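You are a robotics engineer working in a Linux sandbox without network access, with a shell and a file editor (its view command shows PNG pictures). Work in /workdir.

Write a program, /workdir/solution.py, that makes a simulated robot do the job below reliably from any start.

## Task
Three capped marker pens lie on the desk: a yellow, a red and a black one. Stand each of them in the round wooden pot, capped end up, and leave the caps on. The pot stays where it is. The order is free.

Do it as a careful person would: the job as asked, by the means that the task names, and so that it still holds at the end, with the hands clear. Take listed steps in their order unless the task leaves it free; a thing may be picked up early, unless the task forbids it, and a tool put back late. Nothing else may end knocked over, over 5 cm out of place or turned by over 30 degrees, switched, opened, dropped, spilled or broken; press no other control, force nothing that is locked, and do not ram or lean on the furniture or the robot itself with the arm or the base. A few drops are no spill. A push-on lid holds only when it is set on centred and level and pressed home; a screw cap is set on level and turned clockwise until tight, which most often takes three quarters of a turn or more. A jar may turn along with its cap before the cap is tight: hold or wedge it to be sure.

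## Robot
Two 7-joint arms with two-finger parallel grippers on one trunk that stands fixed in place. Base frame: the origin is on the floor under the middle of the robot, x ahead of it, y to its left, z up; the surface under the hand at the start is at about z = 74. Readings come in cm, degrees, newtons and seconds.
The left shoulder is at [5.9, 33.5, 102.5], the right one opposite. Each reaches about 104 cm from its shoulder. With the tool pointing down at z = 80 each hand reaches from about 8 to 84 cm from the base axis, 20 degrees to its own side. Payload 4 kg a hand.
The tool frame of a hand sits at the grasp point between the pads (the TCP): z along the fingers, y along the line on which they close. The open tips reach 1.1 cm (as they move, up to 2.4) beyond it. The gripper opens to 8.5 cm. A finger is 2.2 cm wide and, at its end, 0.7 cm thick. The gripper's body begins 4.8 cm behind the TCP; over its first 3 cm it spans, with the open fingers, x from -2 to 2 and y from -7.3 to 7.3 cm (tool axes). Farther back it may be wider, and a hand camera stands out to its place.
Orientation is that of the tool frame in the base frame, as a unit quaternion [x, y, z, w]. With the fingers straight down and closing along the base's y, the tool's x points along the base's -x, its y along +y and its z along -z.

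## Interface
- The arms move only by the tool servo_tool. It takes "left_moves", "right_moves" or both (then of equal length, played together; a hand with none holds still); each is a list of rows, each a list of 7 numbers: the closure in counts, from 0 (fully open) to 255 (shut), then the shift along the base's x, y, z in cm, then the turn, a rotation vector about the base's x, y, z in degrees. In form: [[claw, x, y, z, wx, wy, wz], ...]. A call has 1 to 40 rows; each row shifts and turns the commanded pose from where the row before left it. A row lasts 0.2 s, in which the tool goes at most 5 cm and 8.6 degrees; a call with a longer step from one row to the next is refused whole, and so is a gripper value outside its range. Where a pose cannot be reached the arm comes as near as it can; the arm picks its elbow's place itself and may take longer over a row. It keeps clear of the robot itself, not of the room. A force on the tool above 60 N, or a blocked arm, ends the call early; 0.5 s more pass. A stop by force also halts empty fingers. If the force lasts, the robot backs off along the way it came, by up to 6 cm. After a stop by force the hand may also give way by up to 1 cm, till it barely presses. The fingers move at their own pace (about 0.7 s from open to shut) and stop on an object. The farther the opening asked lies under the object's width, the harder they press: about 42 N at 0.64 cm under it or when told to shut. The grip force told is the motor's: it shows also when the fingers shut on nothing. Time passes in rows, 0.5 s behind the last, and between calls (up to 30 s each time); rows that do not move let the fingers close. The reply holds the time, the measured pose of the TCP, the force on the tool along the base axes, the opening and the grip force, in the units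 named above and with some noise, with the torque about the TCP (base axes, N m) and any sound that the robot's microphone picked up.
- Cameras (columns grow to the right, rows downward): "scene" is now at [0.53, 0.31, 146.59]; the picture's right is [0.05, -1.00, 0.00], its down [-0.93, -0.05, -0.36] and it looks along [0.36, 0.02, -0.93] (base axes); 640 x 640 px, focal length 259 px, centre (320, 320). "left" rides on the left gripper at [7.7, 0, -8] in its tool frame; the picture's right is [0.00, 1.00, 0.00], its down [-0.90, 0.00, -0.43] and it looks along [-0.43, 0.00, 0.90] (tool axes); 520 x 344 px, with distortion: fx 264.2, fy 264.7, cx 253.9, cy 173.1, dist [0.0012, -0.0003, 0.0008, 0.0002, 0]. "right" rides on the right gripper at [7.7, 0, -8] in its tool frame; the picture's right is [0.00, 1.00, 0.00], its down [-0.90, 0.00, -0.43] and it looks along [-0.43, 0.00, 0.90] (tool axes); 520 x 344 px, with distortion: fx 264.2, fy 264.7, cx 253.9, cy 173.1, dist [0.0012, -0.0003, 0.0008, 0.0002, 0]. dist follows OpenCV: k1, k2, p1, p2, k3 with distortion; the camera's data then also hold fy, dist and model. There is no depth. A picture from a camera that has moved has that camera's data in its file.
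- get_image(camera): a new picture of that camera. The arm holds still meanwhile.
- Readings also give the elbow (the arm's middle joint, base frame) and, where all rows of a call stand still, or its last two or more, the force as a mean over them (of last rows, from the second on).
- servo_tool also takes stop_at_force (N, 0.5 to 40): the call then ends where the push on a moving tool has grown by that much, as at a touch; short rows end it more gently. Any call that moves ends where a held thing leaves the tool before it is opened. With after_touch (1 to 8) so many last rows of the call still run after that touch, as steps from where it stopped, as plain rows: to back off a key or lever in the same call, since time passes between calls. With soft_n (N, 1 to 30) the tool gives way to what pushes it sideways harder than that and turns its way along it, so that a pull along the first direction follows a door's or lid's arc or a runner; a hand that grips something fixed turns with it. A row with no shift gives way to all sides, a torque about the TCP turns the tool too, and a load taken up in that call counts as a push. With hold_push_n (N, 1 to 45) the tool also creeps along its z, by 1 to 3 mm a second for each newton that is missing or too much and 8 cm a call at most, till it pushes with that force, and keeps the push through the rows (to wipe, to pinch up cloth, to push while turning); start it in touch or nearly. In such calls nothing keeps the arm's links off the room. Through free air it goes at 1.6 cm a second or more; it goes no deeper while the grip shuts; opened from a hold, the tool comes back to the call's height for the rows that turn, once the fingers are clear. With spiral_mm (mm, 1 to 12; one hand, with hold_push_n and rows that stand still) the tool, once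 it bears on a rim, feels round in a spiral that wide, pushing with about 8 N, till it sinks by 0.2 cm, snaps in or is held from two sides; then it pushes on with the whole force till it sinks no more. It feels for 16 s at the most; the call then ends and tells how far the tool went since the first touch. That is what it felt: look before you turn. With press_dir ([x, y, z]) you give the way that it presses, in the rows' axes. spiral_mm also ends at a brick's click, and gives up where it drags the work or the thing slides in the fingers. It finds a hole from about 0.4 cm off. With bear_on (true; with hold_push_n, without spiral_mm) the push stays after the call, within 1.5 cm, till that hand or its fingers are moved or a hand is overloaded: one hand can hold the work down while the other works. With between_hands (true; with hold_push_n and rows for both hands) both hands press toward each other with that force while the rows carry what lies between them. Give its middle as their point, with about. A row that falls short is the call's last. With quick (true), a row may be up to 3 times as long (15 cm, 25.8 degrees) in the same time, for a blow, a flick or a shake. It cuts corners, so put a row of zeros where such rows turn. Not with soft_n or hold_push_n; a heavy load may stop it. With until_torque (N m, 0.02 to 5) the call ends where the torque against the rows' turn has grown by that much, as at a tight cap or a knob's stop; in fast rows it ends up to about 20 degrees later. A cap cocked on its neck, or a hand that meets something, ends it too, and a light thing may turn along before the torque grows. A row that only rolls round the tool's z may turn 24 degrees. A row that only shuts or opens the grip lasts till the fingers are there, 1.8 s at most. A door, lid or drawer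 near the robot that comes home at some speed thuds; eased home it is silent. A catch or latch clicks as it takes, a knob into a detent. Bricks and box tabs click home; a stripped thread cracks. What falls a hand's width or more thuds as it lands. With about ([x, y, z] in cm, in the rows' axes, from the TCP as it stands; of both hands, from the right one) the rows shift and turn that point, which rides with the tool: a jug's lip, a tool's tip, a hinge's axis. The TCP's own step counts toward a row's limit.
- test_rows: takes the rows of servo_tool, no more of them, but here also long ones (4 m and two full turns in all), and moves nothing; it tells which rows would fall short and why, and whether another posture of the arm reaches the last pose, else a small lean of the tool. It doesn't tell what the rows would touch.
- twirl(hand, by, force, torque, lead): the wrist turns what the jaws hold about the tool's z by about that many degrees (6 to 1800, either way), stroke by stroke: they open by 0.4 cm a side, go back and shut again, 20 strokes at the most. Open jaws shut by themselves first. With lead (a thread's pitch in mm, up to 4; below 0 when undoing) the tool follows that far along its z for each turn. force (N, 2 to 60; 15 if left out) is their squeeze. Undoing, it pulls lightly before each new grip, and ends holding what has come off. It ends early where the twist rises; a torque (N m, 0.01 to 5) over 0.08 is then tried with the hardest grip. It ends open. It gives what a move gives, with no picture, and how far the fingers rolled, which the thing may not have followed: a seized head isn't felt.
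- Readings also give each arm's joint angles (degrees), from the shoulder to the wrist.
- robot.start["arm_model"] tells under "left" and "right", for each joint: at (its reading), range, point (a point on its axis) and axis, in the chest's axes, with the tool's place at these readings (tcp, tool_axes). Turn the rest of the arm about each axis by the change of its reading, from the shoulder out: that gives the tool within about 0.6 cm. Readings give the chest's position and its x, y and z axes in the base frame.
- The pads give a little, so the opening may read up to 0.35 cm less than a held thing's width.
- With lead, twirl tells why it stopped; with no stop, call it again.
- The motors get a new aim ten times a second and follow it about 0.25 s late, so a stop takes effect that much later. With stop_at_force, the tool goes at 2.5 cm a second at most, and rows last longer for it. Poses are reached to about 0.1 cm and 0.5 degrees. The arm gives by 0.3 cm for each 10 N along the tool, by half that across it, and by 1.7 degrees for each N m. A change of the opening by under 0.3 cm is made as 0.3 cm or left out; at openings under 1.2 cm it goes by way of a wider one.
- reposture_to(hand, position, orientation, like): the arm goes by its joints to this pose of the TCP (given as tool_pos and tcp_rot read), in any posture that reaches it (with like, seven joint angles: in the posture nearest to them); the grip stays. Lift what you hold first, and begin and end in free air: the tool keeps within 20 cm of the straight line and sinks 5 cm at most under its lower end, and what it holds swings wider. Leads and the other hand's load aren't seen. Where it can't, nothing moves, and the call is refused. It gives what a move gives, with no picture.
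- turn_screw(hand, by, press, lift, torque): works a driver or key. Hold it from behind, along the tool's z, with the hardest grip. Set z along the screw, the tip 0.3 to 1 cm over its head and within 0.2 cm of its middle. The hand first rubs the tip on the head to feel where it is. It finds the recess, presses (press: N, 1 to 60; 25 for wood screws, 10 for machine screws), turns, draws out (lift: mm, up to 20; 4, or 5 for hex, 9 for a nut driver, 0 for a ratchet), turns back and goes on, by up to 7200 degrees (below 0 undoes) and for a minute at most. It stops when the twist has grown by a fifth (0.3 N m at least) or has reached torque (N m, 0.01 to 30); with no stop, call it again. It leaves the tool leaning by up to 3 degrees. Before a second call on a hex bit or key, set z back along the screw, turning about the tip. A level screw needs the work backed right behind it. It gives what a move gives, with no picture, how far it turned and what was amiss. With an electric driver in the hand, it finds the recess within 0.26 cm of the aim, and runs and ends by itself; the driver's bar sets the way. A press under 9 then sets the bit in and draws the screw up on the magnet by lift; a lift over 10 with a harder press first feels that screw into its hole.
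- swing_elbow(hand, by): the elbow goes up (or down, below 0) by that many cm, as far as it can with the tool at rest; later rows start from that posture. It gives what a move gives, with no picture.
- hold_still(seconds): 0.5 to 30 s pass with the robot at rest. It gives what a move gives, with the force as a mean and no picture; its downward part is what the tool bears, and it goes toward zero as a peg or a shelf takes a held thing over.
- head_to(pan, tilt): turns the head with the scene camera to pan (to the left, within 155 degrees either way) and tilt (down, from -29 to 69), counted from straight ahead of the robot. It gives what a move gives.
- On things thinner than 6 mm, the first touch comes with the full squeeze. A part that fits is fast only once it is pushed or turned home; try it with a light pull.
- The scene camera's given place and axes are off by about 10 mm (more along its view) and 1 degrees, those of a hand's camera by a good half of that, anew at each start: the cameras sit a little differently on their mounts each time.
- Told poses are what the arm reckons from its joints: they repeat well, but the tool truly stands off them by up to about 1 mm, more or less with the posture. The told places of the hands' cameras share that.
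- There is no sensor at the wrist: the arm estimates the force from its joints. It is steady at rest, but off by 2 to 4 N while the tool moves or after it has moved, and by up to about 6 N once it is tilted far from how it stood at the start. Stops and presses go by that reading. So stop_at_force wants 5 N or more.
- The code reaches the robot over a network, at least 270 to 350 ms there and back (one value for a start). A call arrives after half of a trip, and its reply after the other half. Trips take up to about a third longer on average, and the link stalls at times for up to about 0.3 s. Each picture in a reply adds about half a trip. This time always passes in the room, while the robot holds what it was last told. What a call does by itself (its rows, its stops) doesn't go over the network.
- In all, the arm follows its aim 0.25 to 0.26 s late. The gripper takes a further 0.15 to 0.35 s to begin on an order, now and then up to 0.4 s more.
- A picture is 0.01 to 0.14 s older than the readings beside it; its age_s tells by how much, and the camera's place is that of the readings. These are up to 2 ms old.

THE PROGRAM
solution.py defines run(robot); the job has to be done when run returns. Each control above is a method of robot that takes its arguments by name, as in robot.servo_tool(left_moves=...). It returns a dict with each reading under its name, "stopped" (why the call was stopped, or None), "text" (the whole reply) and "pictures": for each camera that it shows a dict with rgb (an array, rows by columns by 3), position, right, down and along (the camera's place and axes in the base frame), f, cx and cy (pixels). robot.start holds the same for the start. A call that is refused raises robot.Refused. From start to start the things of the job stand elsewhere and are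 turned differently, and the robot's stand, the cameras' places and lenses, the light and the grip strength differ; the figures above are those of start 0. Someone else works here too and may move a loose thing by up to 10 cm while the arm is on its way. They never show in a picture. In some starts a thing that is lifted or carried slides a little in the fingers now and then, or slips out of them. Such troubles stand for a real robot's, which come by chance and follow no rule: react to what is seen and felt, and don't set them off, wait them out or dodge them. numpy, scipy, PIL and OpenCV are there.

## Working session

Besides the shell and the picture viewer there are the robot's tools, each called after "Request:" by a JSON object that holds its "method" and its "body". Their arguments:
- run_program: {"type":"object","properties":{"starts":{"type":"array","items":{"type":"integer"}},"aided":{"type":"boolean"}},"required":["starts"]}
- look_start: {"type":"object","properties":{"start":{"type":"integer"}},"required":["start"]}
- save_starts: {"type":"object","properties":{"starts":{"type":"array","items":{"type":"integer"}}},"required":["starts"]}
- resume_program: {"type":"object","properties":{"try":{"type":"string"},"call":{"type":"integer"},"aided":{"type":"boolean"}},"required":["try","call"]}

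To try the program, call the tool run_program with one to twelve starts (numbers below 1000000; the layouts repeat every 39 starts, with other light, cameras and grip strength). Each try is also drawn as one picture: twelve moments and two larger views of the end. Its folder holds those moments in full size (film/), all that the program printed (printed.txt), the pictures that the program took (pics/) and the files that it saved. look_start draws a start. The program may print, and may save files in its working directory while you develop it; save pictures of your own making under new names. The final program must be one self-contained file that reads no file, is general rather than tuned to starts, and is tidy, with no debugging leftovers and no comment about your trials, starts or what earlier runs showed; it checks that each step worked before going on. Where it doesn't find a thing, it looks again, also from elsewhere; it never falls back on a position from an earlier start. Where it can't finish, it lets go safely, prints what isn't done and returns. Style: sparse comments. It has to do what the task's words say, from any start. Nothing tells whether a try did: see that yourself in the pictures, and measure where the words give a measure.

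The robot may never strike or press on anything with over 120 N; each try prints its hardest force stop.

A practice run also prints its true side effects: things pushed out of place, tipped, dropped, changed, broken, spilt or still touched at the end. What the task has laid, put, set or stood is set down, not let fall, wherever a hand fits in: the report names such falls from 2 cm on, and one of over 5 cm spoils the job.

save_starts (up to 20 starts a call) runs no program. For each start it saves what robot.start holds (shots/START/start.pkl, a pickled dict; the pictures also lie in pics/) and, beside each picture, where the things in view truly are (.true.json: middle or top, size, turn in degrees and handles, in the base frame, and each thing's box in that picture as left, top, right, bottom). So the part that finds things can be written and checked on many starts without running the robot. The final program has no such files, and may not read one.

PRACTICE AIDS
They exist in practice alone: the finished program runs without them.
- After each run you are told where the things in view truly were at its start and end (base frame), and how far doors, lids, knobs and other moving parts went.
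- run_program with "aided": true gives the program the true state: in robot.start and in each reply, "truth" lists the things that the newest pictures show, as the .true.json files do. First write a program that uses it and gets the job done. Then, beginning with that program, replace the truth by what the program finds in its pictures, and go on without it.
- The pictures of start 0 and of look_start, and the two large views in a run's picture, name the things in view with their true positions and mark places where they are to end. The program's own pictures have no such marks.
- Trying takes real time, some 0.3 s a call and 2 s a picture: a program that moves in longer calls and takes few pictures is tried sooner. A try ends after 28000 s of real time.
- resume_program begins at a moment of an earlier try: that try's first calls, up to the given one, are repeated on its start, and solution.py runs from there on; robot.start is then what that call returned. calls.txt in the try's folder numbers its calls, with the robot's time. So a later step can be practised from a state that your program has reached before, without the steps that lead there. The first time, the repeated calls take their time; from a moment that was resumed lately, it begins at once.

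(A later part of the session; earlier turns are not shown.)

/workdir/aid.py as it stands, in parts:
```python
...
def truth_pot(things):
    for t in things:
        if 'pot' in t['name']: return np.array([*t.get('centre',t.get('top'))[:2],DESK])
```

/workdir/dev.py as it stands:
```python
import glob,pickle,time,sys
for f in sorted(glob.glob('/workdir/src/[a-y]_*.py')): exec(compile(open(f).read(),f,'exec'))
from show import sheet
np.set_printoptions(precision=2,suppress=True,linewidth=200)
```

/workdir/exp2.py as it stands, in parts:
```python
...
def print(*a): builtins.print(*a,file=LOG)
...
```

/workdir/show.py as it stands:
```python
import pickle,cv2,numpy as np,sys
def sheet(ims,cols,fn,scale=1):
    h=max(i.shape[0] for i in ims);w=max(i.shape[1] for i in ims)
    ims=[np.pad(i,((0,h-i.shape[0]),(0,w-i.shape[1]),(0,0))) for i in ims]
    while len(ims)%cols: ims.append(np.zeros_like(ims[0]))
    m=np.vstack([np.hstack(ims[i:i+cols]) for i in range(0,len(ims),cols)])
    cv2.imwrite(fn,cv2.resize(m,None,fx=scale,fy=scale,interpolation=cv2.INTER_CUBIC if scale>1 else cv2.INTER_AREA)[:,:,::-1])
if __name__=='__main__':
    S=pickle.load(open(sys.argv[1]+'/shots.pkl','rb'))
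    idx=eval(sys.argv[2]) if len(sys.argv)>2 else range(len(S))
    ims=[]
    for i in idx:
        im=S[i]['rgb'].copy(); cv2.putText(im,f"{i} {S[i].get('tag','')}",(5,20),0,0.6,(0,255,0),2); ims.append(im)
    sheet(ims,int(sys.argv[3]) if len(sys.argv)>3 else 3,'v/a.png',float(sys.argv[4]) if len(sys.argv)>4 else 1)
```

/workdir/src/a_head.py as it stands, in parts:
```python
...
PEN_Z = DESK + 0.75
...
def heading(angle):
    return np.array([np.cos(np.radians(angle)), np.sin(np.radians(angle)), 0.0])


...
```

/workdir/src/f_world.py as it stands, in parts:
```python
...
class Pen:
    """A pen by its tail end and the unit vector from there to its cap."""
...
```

Request:
{"method": "run_program", "body": {"starts": [39,41,43,44,46,48,49,53,58,64,70,75], "aided": true}}

```text
start 39: the program ran to its end; ended at 51 s after 22 calls; force stops 0; side effects: none; picture: runs/009_start39/film.png
truly, at the start (base frame, cm): marker pen middle [35.0, 15.9, 74.7], turned 0.0 degrees; pen pot top [36.0, -1.1, 75.2], turned 80.0 degrees; marker pen middle [35.8, -15.5, 74.7], turned -1.0 degrees; marker pen middle [25.9, -20.6, 74.7], turned 0.0 degrees; tablet power button middle [59.2, 23.7, 94.1], slid to -0.0 (shut 0.0, open 0.1); tablet computer middle [55.7, 12.7, 84.1], turned -89.0 degrees; near screen middle [71.7, -23.5, 113.6], turned -103.0 degrees; computer mouse middle [42.4, -34.1, 76.5], turned -150.0 degrees; far screen middle [71.2, 31.7, 113.6], turned -74.0 degrees; toy elephant middle [70.4, -18.4, 84.7], turned -70.0 degrees; marker cap middle [35.7, -21.4, 74.8], turned -1.0 degrees; mouse mat middle [38.4, -32.6, 74.1], turned -4.0 degrees; audio interface monitor knob middle [66.1, -21.0, 78.2], turned to 135.0 degrees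 (shut 0.0, open 270.0); burl pen pot middle [36.0, -1.1, 79.1], turned 80.0 degrees; marker cap middle [35.0, 10.0, 74.8], turned 0.0 degrees; audio interface phantom switch middle [65.6, -13.5, 78.0], turned to -0.0 degrees (shut 0.0, open 50.0)
truly, at the end (base frame, cm): marker pen middle [35.0, 15.9, 74.7], turned 0.0 degrees; pen pot top [36.0, -1.1, 75.2], turned 80.0 degrees; marker pen middle [35.8, -15.5, 74.7], turned -1.0 degrees; marker pen middle [25.9, -20.6, 74.7], turned 0.0 degrees; burl pen pot middle [36.0, -1.1, 79.1], turned 80.0 degrees; marker cap middle [35.0, 10.0, 74.8], turned 0.0 degrees; tablet computer middle [55.7, 12.7, 84.1], turned -89.0 degrees; tablet power button middle [59.2, 23.7, 94.1], slid to -0.0 (shut 0.0, open 0.1); headphones middle [39.1, 51.5, 78.6], turned -160.0 degrees; little desk lamp middle [59.8, 61.0, 101.7], turned 0.0 degrees; mug middle [57.8, 43.2, 80.8], turned -55.0 degrees; far screen middle [71.2, 31.7, 113.6], turned -74.0 degrees; marker cap middle [35.7, -21.4, 74.8], turned -1.0 degrees; interface lead middle [60.8, -10.3, 74.5]; audio interface gain knob middle [66.1, -9.0, 78.2], turned to 0.0 degrees (shut 0.0, open 270.0); audio interface phantom switch middle [65.6, -13.5, 78.0], turned to -0.0 degrees (shut 0.0, open 50.0)
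truly, parts that move: tablet power button slides from 0 (shut) to 1 (open) mm: -0 at the start, -0 to -0 on the way, -0 at the end; audio interface monitor knob turns from 0 (shut) to 270 (open) degrees: 135 at the start, 135 to 135 on the way, 135 at the end; audio interface phantom switch turns from 0 (shut) to 50 (open) degrees: -0 at the start, -0 to -0 on the way, -0 at the end; audio interface gain knob turns from 0 (shut) to 270 (open) degrees: 0 at the start, 0 to 0 on the way, 0 at the end

start 41: the program ran to its end; ended at 82 s after 22 calls; force stops 0; side effects: none; picture: runs/009_start41/film.png
truly, at the start (base frame, cm): marker pen middle [45.0, 10.9, 74.7], turned 0.0 degrees; marker pen middle [45.8, -20.5, 74.7], turned -1.0 degrees; marker pen middle [35.9, -25.6, 74.7], turned 0.0 degrees; computer mouse middle [52.4, -39.1, 76.5], turned -150.0 degrees; mouse mat middle [48.4, -37.6, 74.1], turned -4.0 degrees; burl pen pot middle [56.0, -18.6, 79.1], turned 174.0 degrees; marker cap middle [45.7, -26.4, 74.8], turned -1.0 degrees; near screen middle [81.7, -28.5, 113.6], turned -103.0 degrees; marker cap middle [45.0, 5.0, 74.8], turned 0.0 degrees; marker cap middle [35.9, -31.5, 74.8], turned 0.0 degrees; toy elephant middle [80.4, -23.4, 84.7], turned -70.0 degrees; audio interface monitor knob middle [76.1, -26.0, 78.2], turned to 135.0 degrees (shut 0.0, open 270.0); tablet computer middle [65.7, 7.7, 84.1], turned -89.0 degrees; three-way outlet splitter middle [70.2, -56.9, 75.4], turned 8.0 degrees; interface lead middle [70.8, -15.3, 74.5]; audio interface gain knob middle [76.1, -14.0, 78.2], turned to 0.0 degrees (shut 0.0, open 270.0)
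truly, at the end (base frame, cm): marker pen middle [45.0, 10.9, 74.7], turned 0.0 degrees; pen pot top [56.0, -18.6, 75.2], turned 174.0 degrees; marker pen middle [45.8, -20.5, 74.7], turned -1.0 degrees; marker pen middle [35.9, -25.6, 74.7], turned 0.0 degrees; burl pen pot middle [56.0, -18.6, 79.1], turned 174.0 degrees; audio interface gain knob middle [76.1, -14.0, 78.2], turned to 0.0 degrees (shut 0.0, open 270.0); tablet computer middle [65.7, 7.7, 84.1], turned -89.0 degrees; interface lead middle [70.8, -15.3, 74.5]; audio interface phantom switch middle [75.6, -18.5, 78.0], turned to -0.0 degrees (shut 0.0, open 50.0); toy elephant middle [80.4, -23.4, 84.7], turned -70.0 degrees; marker cap middle [45.7, -26.4, 74.8], turned -1.0 degrees; audio interface monitor knob middle [76.1, -26.0, 78.2], turned to 135.0 degrees (shut 0.0, open 270.0); near screen middle [81.7, -28.5, 113.6], turned -103.0 degrees; marker cap middle [45.0, 5.0, 74.8], turned 0.0 degrees; headphones middle [49.1, 46.5, 78.6], turned -160.0 degrees; audio interface middle [83.5, -20.0, 77.5], turned -90.0 degrees
truly, parts that move: audio interface monitor knob turns from 0 (shut) to 270 (open) degrees: 135 at the start, 135 to 135 on the way, 135 at the end; audio interface gain knob turns from 0 (shut) to 270 (open) degrees: 0 at the start, 0 to 0 on the way, 0 at the end; audio interface phantom switch turns from 0 (shut) to 50 (open) degrees: -0 at the start, -0 to -0 on the way, -0 at the end

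start 43: the program crashed; ended at 47 s after 20 calls; force stops 0; side effects: none; picture: runs/009_start43/film.png
truly, at the start (base frame, cm): marker pen middle [40.0, 20.9, 74.7], turned 0.0 degrees; marker pen middle [40.8, -10.5, 74.7], turned -1.0 degrees; marker pen middle [30.9, -15.6, 74.7], turned 0.0 degrees; tablet power button middle [64.2, 28.7, 94.1], slid to -0.0 (shut 0.0, open 0.1); tablet computer middle [60.7, 17.7, 84.1], turned -89.0 degrees; burl pen pot middle [51.3, -7.7, 79.1], turned 90.0 degrees; computer mouse middle [47.4, -29.1, 76.5], turned -150.0 degrees; marker cap middle [40.0, 15.0, 74.8], turned 0.0 degrees; marker cap middle [40.7, -16.4, 74.8], turned -1.0 degrees; mouse mat middle [43.4, -27.6, 74.1], turned -4.0 degrees; near screen middle [76.7, -18.5, 113.6], turned -103.0 degrees; toy elephant middle [75.4, -13.4, 84.7], turned -70.0 degrees; audio interface monitor knob middle [71.1, -16.0, 78.2], turned to 135.0 degrees (shut 0.0, open 270.0); marker cap middle [30.9, -21.5, 74.8], turned 0.0 degrees; audio interface phantom switch middle [70.6, -8.5, 78.0], turned to -0.0 degrees (shut 0.0, open 50.0); far screen middle [76.2, 36.7, 113.6], turned -74.0 degrees
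truly, at the end (base frame, cm): marker pen middle [40.0, 20.9, 74.7], turned 0.0 degrees; marker pen middle [40.8, -10.5, 74.7], turned -1.0 degrees; marker pen middle [30.9, -15.6, 74.7], turned 0.0 degrees; marker cap middle [40.0, 15.0, 74.8], turned 0.0 degrees; burl pen pot middle [51.3, -7.7, 79.1], turned 90.0 degrees; tablet power button middle [64.2, 28.7, 94.1], slid to -0.0 (shut 0.0, open 0.1); headphones middle [44.1, 56.5, 78.6], turned -160.0 degrees; tablet computer middle [60.7, 17.7, 84.1], turned -89.0 degrees; marker cap middle [40.7, -16.4, 74.8], turned -1.0 degrees; mug middle [62.8, 48.2, 80.8], turned -55.0 degrees; far screen middle [76.2, 36.7, 113.6], turned -74.0 degrees; marker cap middle [30.9, -21.5, 74.8], turned 0.0 degrees; little desk lamp middle [64.8, 66.0, 101.7], turned 0.0 degrees; interface lead middle [65.8, -5.3, 74.5]; audio interface gain knob middle [71.1, -4.0, 78.2], turned to 0.0 degrees (shut 0.0, open 270.0); mouse mat middle [43.4, -27.6, 74.1], turned -4.0 degrees
truly, parts that move: tablet power button slides from 0 (shut) to 1 (open) mm: -0 at the start, -0 to -0 on the way, -0 at the end; audio interface monitor knob turns from 0 (shut) to 270 (open) degrees: 135 at the start, 135 to 135 on the way, 135 at the end; audio interface phantom switch turns from 0 (shut) to 50 (open) degrees: -0 at the start, -0 to -0 on the way, -0 at the end; audio interface gain knob turns from 0 (shut) to 270 (open) degrees: 0 at the start, 0 to 0 on the way, 0 at the end
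Traceback (most recent call last):
  File "solution.py", line 673, in run
    rot=attitude(-10,75); cam=pot+[0.4,-0.3,34]
                              ~~~^~~~~~~~~~~~~~
TypeError: unsupported operand type(s) for +: 'NoneType' and 'list'

start 44: the program crashed; ended at 49 s after 20 calls; force stops 0; side effects: none; picture: runs/009_start44/film.png
truly, at the start (base frame, cm): marker pen middle [45.0, 15.9, 74.7], turned 0.0 degrees; marker pen middle [45.8, -15.5, 74.7], turned -1.0 degrees; marker pen middle [35.9, -20.6, 74.7], turned 0.0 degrees; computer mouse middle [52.4, -34.1, 76.5], turned -150.0 degrees; mouse mat middle [48.4, -32.6, 74.1], turned -4.0 degrees; marker cap middle [45.7, -21.4, 74.8], turned -1.0 degrees; tablet power button middle [69.2, 23.7, 94.1], slid to -0.0 (shut 0.0, open 0.1); marker cap middle [35.9, -26.5, 74.8], turned 0.0 degrees; marker cap middle [45.0, 10.0, 74.8], turned 0.0 degrees; burl pen pot middle [51.2, 0.0, 79.1], turned -3.0 degrees; tablet computer middle [65.7, 12.7, 84.1], turned -89.0 degrees; near screen middle [81.7, -23.5, 113.6], turned -103.0 degrees; audio interface monitor knob middle [76.1, -21.0, 78.2], turned to 135.0 degrees (shut 0.0, open 270.0); toy elephant middle [80.4, -18.4, 84.7], turned -70.0 degrees; interface lead middle [70.8, -10.3, 74.5]; audio interface gain knob middle [76.1, -9.0, 78.2], turned to 0.0 degrees (shut 0.0, open 270.0)
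truly, at the end (base frame, cm): marker pen middle [45.0, 15.9, 74.7], turned 0.0 degrees; marker pen middle [45.8, -15.5, 74.7], turned -1.0 degrees; marker pen middle [35.9, -20.6, 74.7], turned 0.0 degrees; marker cap middle [45.0, 10.0, 74.8], turned 0.0 degrees; burl pen pot middle [51.2, 0.0, 79.1], turned -3.0 degrees; headphones middle [49.1, 51.5, 78.6], turned -160.0 degrees; tablet computer middle [65.7, 12.7, 84.1], turned -89.0 degrees; tablet power button middle [69.2, 23.7, 94.1], slid to -0.0 (shut 0.0, open 0.1); marker cap middle [45.7, -21.4, 74.8], turned -1.0 degrees; little desk lamp middle [69.8, 61.0, 101.7], turned 0.0 degrees; mug middle [67.8, 43.2, 80.8], turned -55.0 degrees; marker cap middle [35.9, -26.5, 74.8], turned 0.0 degrees; far screen middle [81.2, 31.7, 113.6], turned -74.0 degrees
truly, parts that move: tablet power button slides from 0 (shut) to 1 (open) mm: -0 at the start, -0 to -0 on the way, -0 at the end; audio interface monitor knob turns from 0 (shut) to 270 (open) degrees: 135 at the start, 135 to 135 on the way, 135 at the end; audio interface gain knob turns from 0 (shut) to 270 (open) degrees: 0 at the start, 0 to 0 on the way, 0 at the end
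Traceback (most recent call last):
  File "solution.py", line 673, in run
    rot=attitude(-10,75); cam=pot+[0.4,-0.3,34]
                              ~~~^~~~~~~~~~~~~~
TypeError: unsupported operand type(s) for +: 'NoneType' and 'list'

start 46: the program ran to its end; ended at 81 s after 23 calls; force stops 0; side effects: none; picture: runs/009_start46/film.png
truly, at the start (base frame, cm): marker pen middle [40.0, 15.9, 74.7], turned 0.0 degrees; pen pot top [45.1, -0.7, 75.2], turned 1.0 degrees; marker pen middle [40.8, -15.5, 74.7], turned -1.0 degrees; marker pen middle [30.9, -20.6, 74.7], turned 0.0 degrees; tablet computer middle [60.7, 12.7, 84.1], turned -89.0 degrees; computer mouse middle [47.4, -34.1, 76.5], turned -150.0 degrees; near screen middle [76.7, -23.5, 113.6], turned -103.0 degrees; burl pen pot middle [45.1, -0.7, 79.1], turned 1.0 degrees; marker cap middle [40.0, 10.0, 74.8], turned 0.0 degrees; mouse mat middle [43.4, -32.6, 74.1], turned -4.0 degrees; far screen middle [76.2, 31.7, 113.6], turned -74.0 degrees; toy elephant middle [75.4, -18.4, 84.7], turned -70.0 degrees; marker cap middle [40.7, -21.4, 74.8], turned -1.0 degrees; audio interface monitor knob middle [71.1, -21.0, 78.2], turned to 135.0 degrees (shut 0.0, open 270.0); three-way outlet splitter middle [65.2, -51.9, 75.4], turned 8.0 degrees; marker cap middle [30.9, -26.5, 74.8], turned 0.0 degrees
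truly, at the end (base frame, cm): marker pen middle [40.0, 15.9, 74.7], turned 0.0 degrees; pen pot top [45.1, -0.7, 75.2], turned 1.0 degrees; marker pen middle [40.8, -15.5, 74.7], turned -1.0 degrees; marker pen middle [30.9, -20.6, 74.7], turned 0.0 degrees; burl pen pot middle [45.1, -0.7, 79.1], turned 1.0 degrees; tablet computer middle [60.7, 12.7, 84.1], turned -89.0 degrees; marker cap middle [40.0, 10.0, 74.8], turned 0.0 degrees; headphones middle [44.1, 51.5, 78.6], turned -160.0 degrees; interface lead middle [65.8, -10.3, 74.5]; audio interface gain knob middle [71.1, -9.0, 78.2], turned to 0.0 degrees (shut 0.0, open 270.0); marker cap middle [40.7, -21.4, 74.8], turned -1.0 degrees; audio interface phantom switch middle [70.6, -13.5, 78.0], turned to -0.0 degrees (shut 0.0, open 50.0); little desk lamp middle [64.8, 61.0, 101.7], turned 0.0 degrees; mug middle [62.8, 43.2, 80.8], turned -55.0 degrees; toy elephant middle [75.4, -18.4, 84.7], turned -70.0 degrees; far screen middle [76.2, 31.7, 113.6], turned -74.0 degrees
truly, parts that move: audio interface monitor knob turns from 0 (shut) to 270 (open) degrees: 135 at the start, 135 to 135 on the way, 135 at the end; audio interface gain knob turns from 0 (shut) to 270 (open) degrees: 0 at the start, 0 to 0 on the way, 0 at the end; audio interface phantom switch turns from 0 (shut) to 50 (open) degrees: -0 at the start, -0 to -0 on the way, -0 at the end

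start 48: the program crashed; ended at 48 s after 20 calls; force stops 0; side effects: none; picture: runs/009_start48/film.png
truly, at the start (base frame, cm): marker pen middle [45.0, 10.9, 74.7], turned 0.0 degrees; pen pot top [53.0, 0.0, 75.2], turned 0.0 degrees; marker pen middle [45.8, -20.5, 74.7], turned -1.0 degrees; marker pen middle [35.9, -25.6, 74.7], turned 0.0 degrees; computer mouse middle [52.4, -39.1, 76.5], turned -150.0 degrees; tablet power button middle [69.2, 18.7, 94.1], slid to -0.0 (shut 0.0, open 0.1); mouse mat middle [48.4, -37.6, 74.1], turned -4.0 degrees; burl pen pot middle [53.0, 0.0, 79.1], turned 0.0 degrees; marker cap middle [45.7, -26.4, 74.8], turned -1.0 degrees; marker cap middle [45.0, 5.0, 74.8], turned 0.0 degrees; tablet computer middle [65.7, 7.7, 84.1], turned -89.0 degrees; marker cap middle [35.9, -31.5, 74.8], turned 0.0 degrees; near screen middle [81.7, -28.5, 113.6], turned -103.0 degrees; toy elephant middle [80.4, -23.4, 84.7], turned -70.0 degrees; audio interface monitor knob middle [76.1, -26.0, 78.2], turned to 135.0 degrees (shut 0.0, open 270.0); interface lead middle [70.8, -15.3, 74.5]
truly, at the end (base frame, cm): marker pen middle [45.0, 10.9, 74.7], turned 0.0 degrees; pen pot top [53.0, 0.0, 75.2], turned 0.0 degrees; marker pen middle [45.8, -20.5, 74.7], turned -1.0 degrees; marker pen middle [35.9, -25.6, 74.7], turned 0.0 degrees; marker cap middle [45.0, 5.0, 74.8], turned 0.0 degrees; burl pen pot middle [53.0, 0.0, 79.1], turned 0.0 degrees; headphones middle [49.1, 46.5, 78.6], turned -160.0 degrees; tablet computer middle [65.7, 7.7, 84.1], turned -89.0 degrees; tablet power button middle [69.2, 18.7, 94.1], slid to -0.0 (shut 0.0, open 0.1); little desk lamp middle [69.8, 56.0,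 101.7], turned 0.0 degrees; mug middle [67.8, 38.2, 80.8], turned -55.0 degrees; marker cap middle [45.7, -26.4, 74.8], turned -1.0 degrees
truly, parts that move: tablet power button slides from 0 (shut) to 1 (open) mm: -0 at the start, -0 to -0 on the way, -0 at the end; audio interface monitor knob turns from 0 (shut) to 270 (open) degrees: 135 at the start, 135 to 135 on the way, 135 at the end
Traceback (most recent call last):
  File "solution.py", line 674, in run
    a.travel(cam-rot@[7.7,0,-8],rot); shot(a.side,'top'); print(link.state['time_s'],file=LOG)
    ~~~~~~~~^^^^^^^^^^^^^^^^^^^^^^^^
  File "solution.py", line 608, in travel
    raise Trouble(f"the {self.side} arm cannot get there: {refusal}")
<run_path>.Trouble: the right arm cannot get there: no clear way

start 49: the program ran to its end; ended at 81 s after 23 calls; force stops 0; side effects: none; picture: runs/009_start49/film.png
truly, at the start (base frame, cm): marker pen middle [40.0, 10.9, 74.7], turned 0.0 degrees; pen pot top [45.1, -6.6, 75.2], turned 179.0 degrees; marker pen middle [40.8, -20.5, 74.7], turned -1.0 degrees; marker pen middle [30.9, -25.6, 74.7], turned 0.0 degrees; tablet power button middle [64.2, 18.7, 94.1], slid to -0.0 (shut 0.0, open 0.1); tablet computer middle [60.7, 7.7, 84.1], turned -89.0 degrees; burl pen pot middle [45.1, -6.6, 79.1], turned 179.0 degrees; marker cap middle [40.0, 5.0, 74.8], turned 0.0 degrees; computer mouse middle [47.4, -39.1, 76.5], turned -150.0 degrees; near screen middle [76.7, -28.5, 113.6], turned -103.0 degrees; mouse mat middle [43.4, -37.6, 74.1], turned -4.0 degrees; marker cap middle [40.7, -26.4, 74.8], turned -1.0 degrees; marker cap middle [30.9, -31.5, 74.8], turned 0.0 degrees; toy elephant middle [75.4, -23.4,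 84.7], turned -70.0 degrees; audio interface monitor knob middle [71.1, -26.0, 78.2], turned to 135.0 degrees (shut 0.0, open 270.0); far screen middle [76.2, 26.7, 113.6], turned -74.0 degrees
truly, at the end (base frame, cm): marker pen middle [40.0, 10.9, 74.7], turned 0.0 degrees; pen pot top [45.1, -6.6, 75.2], turned 179.0 degrees; marker pen middle [40.8, -20.5, 74.7], turned -1.0 degrees; marker pen middle [30.9, -25.6, 74.7], turned 0.0 degrees; burl pen pot middle [45.1, -6.6, 79.1], turned 179.0 degrees; tablet computer middle [60.7, 7.7, 84.1], turned -89.0 degrees; marker cap middle [40.0, 5.0, 74.8], turned 0.0 degrees; tablet power button middle [64.2, 18.7, 94.1], slid to -0.0 (shut 0.0, open 0.1); headphones middle [44.1, 46.5, 78.6], turned -160.0 degrees; interface lead middle [65.8, -15.3, 74.5]; audio interface gain knob middle [71.1, -14.0, 78.2], turned to 0.0 degrees (shut 0.0, open 270.0); little desk lamp middle [64.8, 56.0, 101.7], turned 0.0 degrees; marker cap middle [40.7, -26.4, 74.8], turned -1.0 degrees; audio interface phantom switch middle [70.6, -18.5, 78.0], turned to -0.0 degrees (shut 0.0, open 50.0); mug middle [62.8, 38.2, 80.8], turned -55.0 degrees; toy elephant middle [75.4, -23.4, 84.7], turned -70.0 degrees
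truly, parts that move: tablet power button slides from 0 (shut) to 1 (open) mm: -0 at the start, -0 to -0 on the way, -0 at the end; audio interface monitor knob turns from 0 (shut) to 270 (open) degrees: 135 at the start, 135 to 135 on the way, 135 at the end; audio interface gain knob turns from 0 (shut) to 270 (open) degrees: 0 at the start, 0 to 0 on the way, 0 at the end; audio interface phantom switch turns from 0 (shut) to 50 (open) degrees: -0 at the start, -0 to -0 on the way, -0 at the end

start 53: the program crashed; ended at 47 s after 20 calls; force stops 0; side effects: none; picture: runs/009_start53/film.png
truly, at the start (base frame, cm): marker pen middle [40.0, 20.9, 74.7], turned 0.0 degrees; pen pot top [48.0, 10.0, 75.2], turned 0.0 degrees; marker pen middle [40.8, -10.5, 74.7], turned -1.0 degrees; marker pen middle [30.9, -15.6, 74.7], turned 0.0 degrees; tablet power button middle [64.2, 28.7, 94.1], slid to -0.0 (shut 0.0, open 0.1); tablet computer middle [60.7, 17.7, 84.1], turned -89.0 degrees; burl pen pot middle [48.0, 10.0, 79.1], turned 0.0 degrees; computer mouse middle [47.4, -29.1, 76.5], turned -150.0 degrees; marker cap middle [40.0, 15.0, 74.8], turned 0.0 degrees; near screen middle [76.7, -18.5, 113.6], turned -103.0 degrees; marker cap middle [40.7, -16.4, 74.8], turned -1.0 degrees; mouse mat middle [43.4, -27.6, 74.1], turned -4.0 degrees; toy elephant middle [75.4, -13.4, 84.7], turned -70.0 degrees; audio interface monitor knob middle [71.1, -16.0, 78.2], turned to 135.0 degrees (shut 0.0, open 270.0); far screen middle [76.2, 36.7, 113.6], turned -74.0 degrees; marker cap middle [30.9, -21.5, 74.8], turned 0.0 degrees
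truly, at the end (base frame, cm): marker pen middle [40.0, 20.9, 74.7], turned 0.0 degrees; pen pot top [48.0, 10.0, 75.2], turned 0.0 degrees; marker pen middle [40.8, -10.5, 74.7], turned -1.0 degrees; marker pen middle [30.9, -15.6, 74.7], turned 0.0 degrees; burl pen pot middle [48.0, 10.0, 79.1], turned 0.0 degrees; marker cap middle [40.0, 15.0, 74.8], turned 0.0 degrees; tablet power button middle [64.2, 28.7, 94.1], slid to -0.0 (shut 0.0, open 0.1); headphones middle [44.1, 56.5, 78.6], turned -160.0 degrees; tablet computer middle [60.7, 17.7, 84.1], turned -89.0 degrees; marker cap middle [40.7, -16.4, 74.8], turned -1.0 degrees; mug middle [62.8, 48.2, 80.8], turned -55.0 degrees; marker cap middle [30.9, -21.5, 74.8], turned 0.0 degrees; far screen middle [76.2, 36.7, 113.6], turned -74.0 degrees; little desk lamp middle [64.8, 66.0, 101.7], turned 0.0 degrees; interface lead middle [65.8, -5.3, 74.5]; audio interface gain knob middle [71.1, -4.0, 78.2], turned to 0.0 degrees (shut 0.0, open 270.0)
truly, parts that move: tablet power button slides from 0 (shut) to 1 (open) mm: -0 at the start, -0 to -0 on the way, -0 at the end; audio interface monitor knob turns from 0 (shut) to 270 (open) degrees: 135 at the start, 135 to 135 on the way, 135 at the end; audio interface phantom switch turns from 0 (shut) to 50 (open) degrees: -0 at the start, -0 to -0 on the way, -0 at the end; audio interface gain knob turns from 0 (shut) to 270 (open) degrees: 0 at the start, 0 to 0 on the way, 0 at the end
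Traceback (most recent call last):
  File "solution.py", line 674, in run
    a.travel(cam-rot@[7.7,0,-8],rot); shot(a.side,'top'); print(link.state['time_s'],file=LOG)
    ~~~~~~~~^^^^^^^^^^^^^^^^^^^^^^^^
  File "solution.py", line 608, in travel
    raise Trouble(f"the {self.side} arm cannot get there: {refusal}")
<run_path>.Trouble: the right arm cannot get there: no clear way

start 58: the program crashed; ended at 48 s after 20 calls; force stops 0; side effects: none; picture: runs/009_start58/film.png
truly, at the start (base frame, cm): marker pen middle [40.0, 15.9, 74.7], turned 0.0 degrees; pen pot top [48.0, 5.0, 75.2], turned 0.0 degrees; marker pen middle [40.8, -15.5, 74.7], turned -1.0 degrees; marker pen middle [30.9, -20.6, 74.7], turned 0.0 degrees; tablet computer middle [60.7, 12.7, 84.1], turned -89.0 degrees; computer mouse middle [47.4, -34.1, 76.5], turned -150.0 degrees; burl pen pot middle [48.0, 5.0, 79.1], turned 0.0 degrees; mouse mat middle [43.4, -32.6, 74.1], turned -4.0 degrees; marker cap middle [40.0, 10.0, 74.8], turned 0.0 degrees; marker cap middle [40.7, -21.4, 74.8], turned -1.0 degrees; marker cap middle [30.9, -26.5, 74.8], turned 0.0 degrees; audio interface monitor knob middle [71.1, -21.0, 78.2], turned to 135.0 degrees (shut 0.0, open 270.0); toy elephant middle [75.4, -18.4, 84.7], turned -70.0 degrees; mug middle [62.8, 43.2, 80.8], turned -55.0 degrees; near screen middle [76.7, -23.5, 113.6], turned -103.0 degrees; far screen middle [76.2, 31.7, 113.6], turned -74.0 degrees
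truly, at the end (base frame, cm): marker pen middle [40.0, 15.9, 74.7], turned 0.0 degrees; pen pot top [48.0, 5.0, 75.2], turned 0.0 degrees; marker pen middle [40.8, -15.5, 74.7], turned -1.0 degrees; marker pen middle [30.9, -20.6, 74.7], turned 0.0 degrees; burl pen pot middle [48.0, 5.0, 79.1], turned 0.0 degrees; marker cap middle [40.0, 10.0, 74.8], turned 0.0 degrees; headphones middle [44.1, 51.5, 78.6], turned -160.0 degrees; tablet computer middle [60.7, 12.7, 84.1], turned -89.0 degrees; little desk lamp middle [64.8, 61.0, 101.7], turned 0.0 degrees; mug middle [62.8, 43.2, 80.8], turned -55.0 degrees; marker cap middle [40.7, -21.4, 74.8], turned -1.0 degrees; far screen middle [76.2, 31.7, 113.6], turned -74.0 degrees; marker cap middle [30.9, -26.5, 74.8], turned 0.0 degrees; interface lead middle [65.8, -10.3, 74.5]
truly, parts that move: audio interface monitor knob turns from 0 (shut) to 270 (open) degrees: 135 at the start, 135 to 135 on the way, 135 at the end; audio interface gain knob turns from 0 (shut) to 270 (open) degrees: 0 at the start, 0 to 0 on the way, 0 at the end; audio interface phantom switch turns from 0 (shut) to 50 (open) degrees: -0 at the start, -0 to -0 on the way, -0 at the end
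Traceback (most recent call last):
  File "solution.py", line 674, in run
    a.travel(cam-rot@[7.7,0,-8],rot); shot(a.side,'top'); print(link.state['time_s'],file=LOG)
    ~~~~~~~~^^^^^^^^^^^^^^^^^^^^^^^^
  File "solution.py", line 608, in travel
    raise Trouble(f"the {self.side} arm cannot get there: {refusal}")
<run_path>.Trouble: the right arm cannot get there: no clear way

start 64: the program crashed; ended at 48 s after 20 calls; force stops 0; side effects: none; picture: runs/009_start64/film.png
truly, at the start (base frame, cm): marker pen middle [40.0, 15.9, 74.7], turned 0.0 degrees; pen pot top [48.0, 5.0, 75.2], turned 0.0 degrees; marker pen middle [40.8, -15.5, 74.7], turned -1.0 degrees; marker pen middle [30.9, -20.6, 74.7], turned 0.0 degrees; tablet computer middle [60.7, 12.7, 84.1], turned -89.0 degrees; burl pen pot middle [48.0, 5.0, 79.1], turned 0.0 degrees; marker cap middle [40.0, 10.0, 74.8], turned 0.0 degrees; near screen middle [76.7, -23.5, 113.6], turned -103.0 degrees; computer mouse middle [47.4, -34.1, 76.5], turned -150.0 degrees; marker cap middle [40.7, -21.4, 74.8], turned -1.0 degrees; far screen middle [76.2, 31.7, 113.6], turned -74.0 degrees; toy elephant middle [75.4, -18.4, 84.7], turned -70.0 degrees; mouse mat middle [43.4, -32.6, 74.1], turned -4.0 degrees; mug middle [62.8, 43.2, 80.8], turned -55.0 degrees; audio interface monitor knob middle [71.1, -21.0, 78.2], turned to 135.0 degrees (shut 0.0, open 270.0); headphones middle [44.1, 51.5, 78.6], turned -160.0 degrees
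truly, at the end (base frame, cm): marker pen middle [40.0, 15.9, 74.7], turned 0.0 degrees; pen pot top [48.0, 5.0, 75.2], turned 0.0 degrees; marker pen middle [40.8, -15.5, 74.7], turned -1.0 degrees; marker pen middle [30.9, -20.6, 74.7], turned 0.0 degrees; burl pen pot middle [48.0, 5.0, 79.1], turned 0.0 degrees; marker cap middle [40.0, 10.0, 74.8], turned 0.0 degrees; headphones middle [44.1, 51.5, 78.6], turned -160.0 degrees; tablet computer middle [60.7, 12.7, 84.1], turned -89.0 degrees; little desk lamp middle [64.8, 61.0, 101.7], turned 0.0 degrees; mug middle [62.8, 43.2, 80.8], turned -55.0 degrees; marker cap middle [40.7, -21.4, 74.8], turned -1.0 degrees; far screen middle [76.2, 31.7, 113.6], turned -74.0 degrees; marker cap middle [30.9, -26.5, 74.8], turned 0.0 degrees; interface lead middle [65.8, -10.3, 74.5]
truly, parts that move: audio interface monitor knob turns from 0 (shut) to 270 (open) degrees: 135 at the start, 135 to 135 on the way, 135 at the end; audio interface gain knob turns from 0 (shut) to 270 (open) degrees: 0 at the start, 0 to 0 on the way, 0 at the end; audio interface phantom switch turns from 0 (shut) to 50 (open) degrees: -0 at the start, -0 to -0 on the way, -0 at the end
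Traceback (most recent call last):
  File "solution.py", line 674, in run
    a.travel(cam-rot@[7.7,0,-8],rot); shot(a.side,'top'); print(link.state['time_s'],file=LOG)
    ~~~~~~~~^^^^^^^^^^^^^^^^^^^^^^^^
  File "solution.py", line 608, in travel
    raise Trouble(f"the {self.side} arm cannot get there: {refusal}")
<run_path>.Trouble: the right arm cannot get there: no clear way

start 70: the program ran to its end; ended at 66 s after 23 calls; force stops 0; side effects: none; picture: runs/009_start70/film.png
truly, at the start (base frame, cm): marker pen middle [35.0, 15.9, 74.7], turned 0.0 degrees; pen pot top [43.0, 5.0, 75.2], turned 0.0 degrees; marker pen middle [35.8, -15.5, 74.7], turned -1.0 degrees; marker pen middle [25.9, -20.6, 74.7], turned 0.0 degrees; tablet power button middle [59.2, 23.7, 94.1], slid to -0.0 (shut 0.0, open 0.1); tablet computer middle [55.7, 12.7, 84.1], turned -89.0 degrees; near screen middle [71.7, -23.5, 113.6], turned -103.0 degrees; computer mouse middle [42.4, -34.1, 76.5], turned -150.0 degrees; toy elephant middle [70.4, -18.4, 84.7], turned -70.0 degrees; burl pen pot middle [43.0, 5.0, 79.1], turned 0.0 degrees; audio interface monitor knob middle [66.1, -21.0, 78.2], turned to 135.0 degrees (shut 0.0, open 270.0); far screen middle [71.2, 31.7, 113.6], turned -74.0 degrees; mouse mat middle [38.4, -32.6, 74.1], turned -4.0 degrees; three-way outlet splitter middle [60.2, -51.9, 75.4], turned 8.0 degrees; audio interface phantom switch middle [65.6, -13.5, 78.0], turned to -0.0 degrees (shut 0.0, open 50.0); marker cap middle [35.7, -21.4, 74.8], turned -1.0 degrees
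truly, at the end (base frame, cm): marker pen middle [35.0, 15.9, 74.7], turned 0.0 degrees; pen pot top [43.0, 5.0, 75.2], turned 0.0 degrees; marker pen middle [35.8, -15.5, 74.7], turned -1.0 degrees; marker pen middle [25.9, -20.6, 74.7], turned 0.0 degrees; tablet computer middle [55.7, 12.7, 84.1], turned -89.0 degrees; tablet power button middle [59.2, 23.7, 94.1], slid to -0.0 (shut 0.0, open 0.1); burl pen pot middle [43.0, 5.0, 79.1], turned 0.0 degrees; marker cap middle [35.0, 10.0, 74.8], turned 0.0 degrees; headphones middle [39.1, 51.5, 78.6], turned -160.0 degrees; little desk lamp middle [59.8, 61.0, 101.7], turned 0.0 degrees; mug middle [57.8, 43.2, 80.8], turned -55.0 degrees; far screen middle [71.2, 31.7, 113.6], turned -74.0 degrees; audio interface gain knob middle [66.1, -9.0, 78.2], turned to 0.0 degrees (shut 0.0, open 270.0); interface lead middle [60.8, -10.3, 74.5]; audio interface phantom switch middle [65.6, -13.5, 78.0], turned to -0.0 degrees (shut 0.0, open 50.0); marker cap middle [35.7, -21.4, 74.8], turned -1.0 degrees
truly, parts that move: tablet power button slides from 0 (shut) to 1 (open) mm: -0 at the start, -0 to -0 on the way, -0 at the end; audio interface monitor knob turns from 0 (shut) to 270 (open) degrees: 135 at the start, 135 to 135 on the way, 135 at the end; audio interface phantom switch turns from 0 (shut) to 50 (open) degrees: -0 at the start, -0 to -0 on the way, -0 at the end; audio interface gain knob turns from 0 (shut) to 270 (open) degrees: 0 at the start, 0 to 0 on the way, 0 at the end

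start 75: the program crashed; ended at 48 s after 20 calls; force stops 0; side effects: none; picture: runs/009_start75/film.png
truly, at the start (base frame, cm): marker pen middle [40.0, 15.9, 74.7], turned 0.0 degrees; pen pot top [48.0, 5.0, 75.2], turned 0.0 degrees; marker pen middle [40.8, -15.5, 74.7], turned -1.0 degrees; marker pen middle [30.9, -20.6, 74.7], turned 0.0 degrees; tablet computer middle [60.7, 12.7, 84.1], turned -89.0 degrees; burl pen pot middle [48.0, 5.0, 79.1], turned 0.0 degrees; marker cap middle [40.0, 10.0, 74.8], turned 0.0 degrees; computer mouse middle [47.4, -34.1, 76.5], turned -150.0 degrees; near screen middle [76.7, -23.5, 113.6], turned -103.0 degrees; marker cap middle [40.7, -21.4, 74.8], turned -1.0 degrees; mouse mat middle [43.4, -32.6, 74.1], turned -4.0 degrees; far screen middle [76.2, 31.7, 113.6], turned -74.0 degrees; marker cap middle [30.9, -26.5, 74.8], turned 0.0 degrees; toy elephant middle [75.4, -18.4, 84.7], turned -70.0 degrees; audio interface monitor knob middle [71.1, -21.0, 78.2], turned to 135.0 degrees (shut 0.0, open 270.0); mug middle [62.8, 43.2, 80.8], turned -55.0 degrees
truly, at the end (base frame, cm): marker pen middle [40.0, 15.9, 74.7], turned 0.0 degrees; pen pot top [48.0, 5.0, 75.2], turned 0.0 degrees; marker pen middle [40.8, -15.5, 74.7], turned -1.0 degrees; marker pen middle [30.9, -20.6, 74.7], turned 0.0 degrees; burl pen pot middle [48.0, 5.0, 79.1], turned 0.0 degrees; marker cap middle [40.0, 10.0, 74.8], turned 0.0 degrees; headphones middle [44.1, 51.5, 78.6], turned -160.0 degrees; tablet computer middle [60.7, 12.7, 84.1], turned -89.0 degrees; little desk lamp middle [64.8, 61.0, 101.7], turned 0.0 degrees; mug middle [62.8, 43.2, 80.8], turned -55.0 degrees; marker cap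 middle [40.7, -21.4, 74.8], turned -1.0 degrees; far screen middle [76.2, 31.7, 113.6], turned -74.0 degrees; marker cap middle [30.9, -26.5, 74.8], turned 0.0 degrees; interface lead middle [65.8, -10.3, 74.5]
truly, parts that move: audio interface monitor knob turns from 0 (shut) to 270 (open) degrees: 135 at the start, 135 to 135 on the way, 135 at the end; audio interface phantom switch turns from 0 (shut) to 50 (open) degrees: -0 at the start, -0 to -0 on the way, -0 at the end; audio interface gain knob turns from 0 (shut) to 270 (open) degrees: 0 at the start, 0 to 0 on the way, 0 at the end
Traceback (most recent call last):
  File "solution.py", line 674, in run
    a.travel(cam-rot@[7.7,0,-8],rot); shot(a.side,'top'); print(link.state['time_s'],file=LOG)
    ~~~~~~~~^^^^^^^^^^^^^^^^^^^^^^^^
  File "solution.py", line 608, in travel
    raise Trouble(f"the {self.side} arm cannot get there: {refusal}")
<run_path>.Trouble: the right arm cannot get there: no clear way
```

```bash
cd /workdir && cat runs/009_start41/log.txt; cat runs/009_start41/calls.txt | cut -c1-150 | tail -5; cat > data.py <<'E'
exec(open('/workdir/dev.py').read()); exec(open('/workdir/aid.py').read())
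import json
def true_things(start):
    T={}
    out=[]
    for s in (start%39,):
        for f in glob.glob(f'/workdir/shots/{s}/pics/*.true.json'):
            d=json.load(open(f)); out+= d if isinstance(d,list) else d.get('things',[])
    return out
def load(run):
    S=pickle.load(open(f'/workdir/runs/{run}/shots.pkl','rb')); return S
def truth_of(start):
    T=true_things(start); pot=truth_pot(T); dx=pot*0
    mat=[t for t in T if t['name']=='mouse mat'][0]; off=np.round((np.array(mat['centre'])-[38.4,-32.6,74.1])/5)*5
    pens={}
    for c,b,a in(('yellow',(35,15.9),-90),('red',(35.8,-15.5),-91),('black',(25.9,-20.6),-90)):
        b=np.r_[b,PEN_Z]+off
        near=[np.array(t['centre']) for t in T if t['name']=='marker pen' and np.linalg.norm(np.array(t['centre'])-b)<1]
        if near: b=near[0]
        pens[c]=Pen(c,b-6.1*heading(a),heading(a))
    return pot,pens,off,T
RUNS9=[39,41,43,44,46,48,49,53,58,64,70,75]
E
python3 - <<'E'
exec(open('/workdir/data.py').read())
ims=[]
for s in RUNS9:
    S=load(f'009_start{s}'); print(s,len(S),truth_of(s)[0],truth_of(s)[2], [round(S[i]['f']) for i in (0,1)])
    ims.append(S[5]['rgb'])
sheet(ims,3,'v/a.png')
E
```

```text
34 30 28.9 [102.9  12.9 113.4 114.7 -12.7  71.  155.1]
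36 14 38.4 [ 81.3  13.9  60.6 106.3 -12.9  67.5  -1.3]
38 8 42.8 [61.8 17.  31.5 97.3 -9.3 68.4 52. ]
41 18 49.6 [ 15.   23.9  -1.7  80.7  -8.   93.7 154.1]
33 6 53.9 [  2.2  19.1 -57.3  94.   16.4  76.  117.8]
41 -4 57.4 [ 30.5  44.9 -25.   51.2   4.3 102.3 139.2]
33 -16 60.1 [ 54.3  36.8 -14.   60.3   8.4  83.7 123.5]
36 -6 64.3 [ 17.5  43.5 -71.6  75.5  40.6  88.4 160.6]
80.8
18 60.5 s get_image
19 64.3 s reposture_to
20 64.7 s get_image
21 80.8 s reposture_to
22 81.2 s get_image
39 10 [36.  -1.1 74. ] [0. 0. 0.] [289, 264]
41 10 [ 56.  -18.6  74. ] [10. -5.  0.] [251, 264]
43 9 [51.3 -7.7 74. ] [5. 5. 0.] [263, 264]
44 9 [51.2  0.  74. ] [10.  0.  0.] [314, 264]
46 10 [45.1 -0.7 74. ] [5. 0. 0.] [253, 264]
48 9 [53.  0. 74.] [10. -5.  0.] [314, 264]
49 10 [45.1 -6.6 74. ] [ 5. -5.  0.] [252, 264]
53 9 [48. 10. 74.] [5. 5. 0.] [271, 264]
58 9 [48.  5. 74.] [5. 0. 0.] [324, 264]
64 9 [48.  5. 74.] [5. 0. 0.] [242, 264]
70 10 [43.  5. 74.] [0. 0. 0.] [262, 264]
75 9 [48.  5. 74.] [5. 0. 0.] [277, 264]
```

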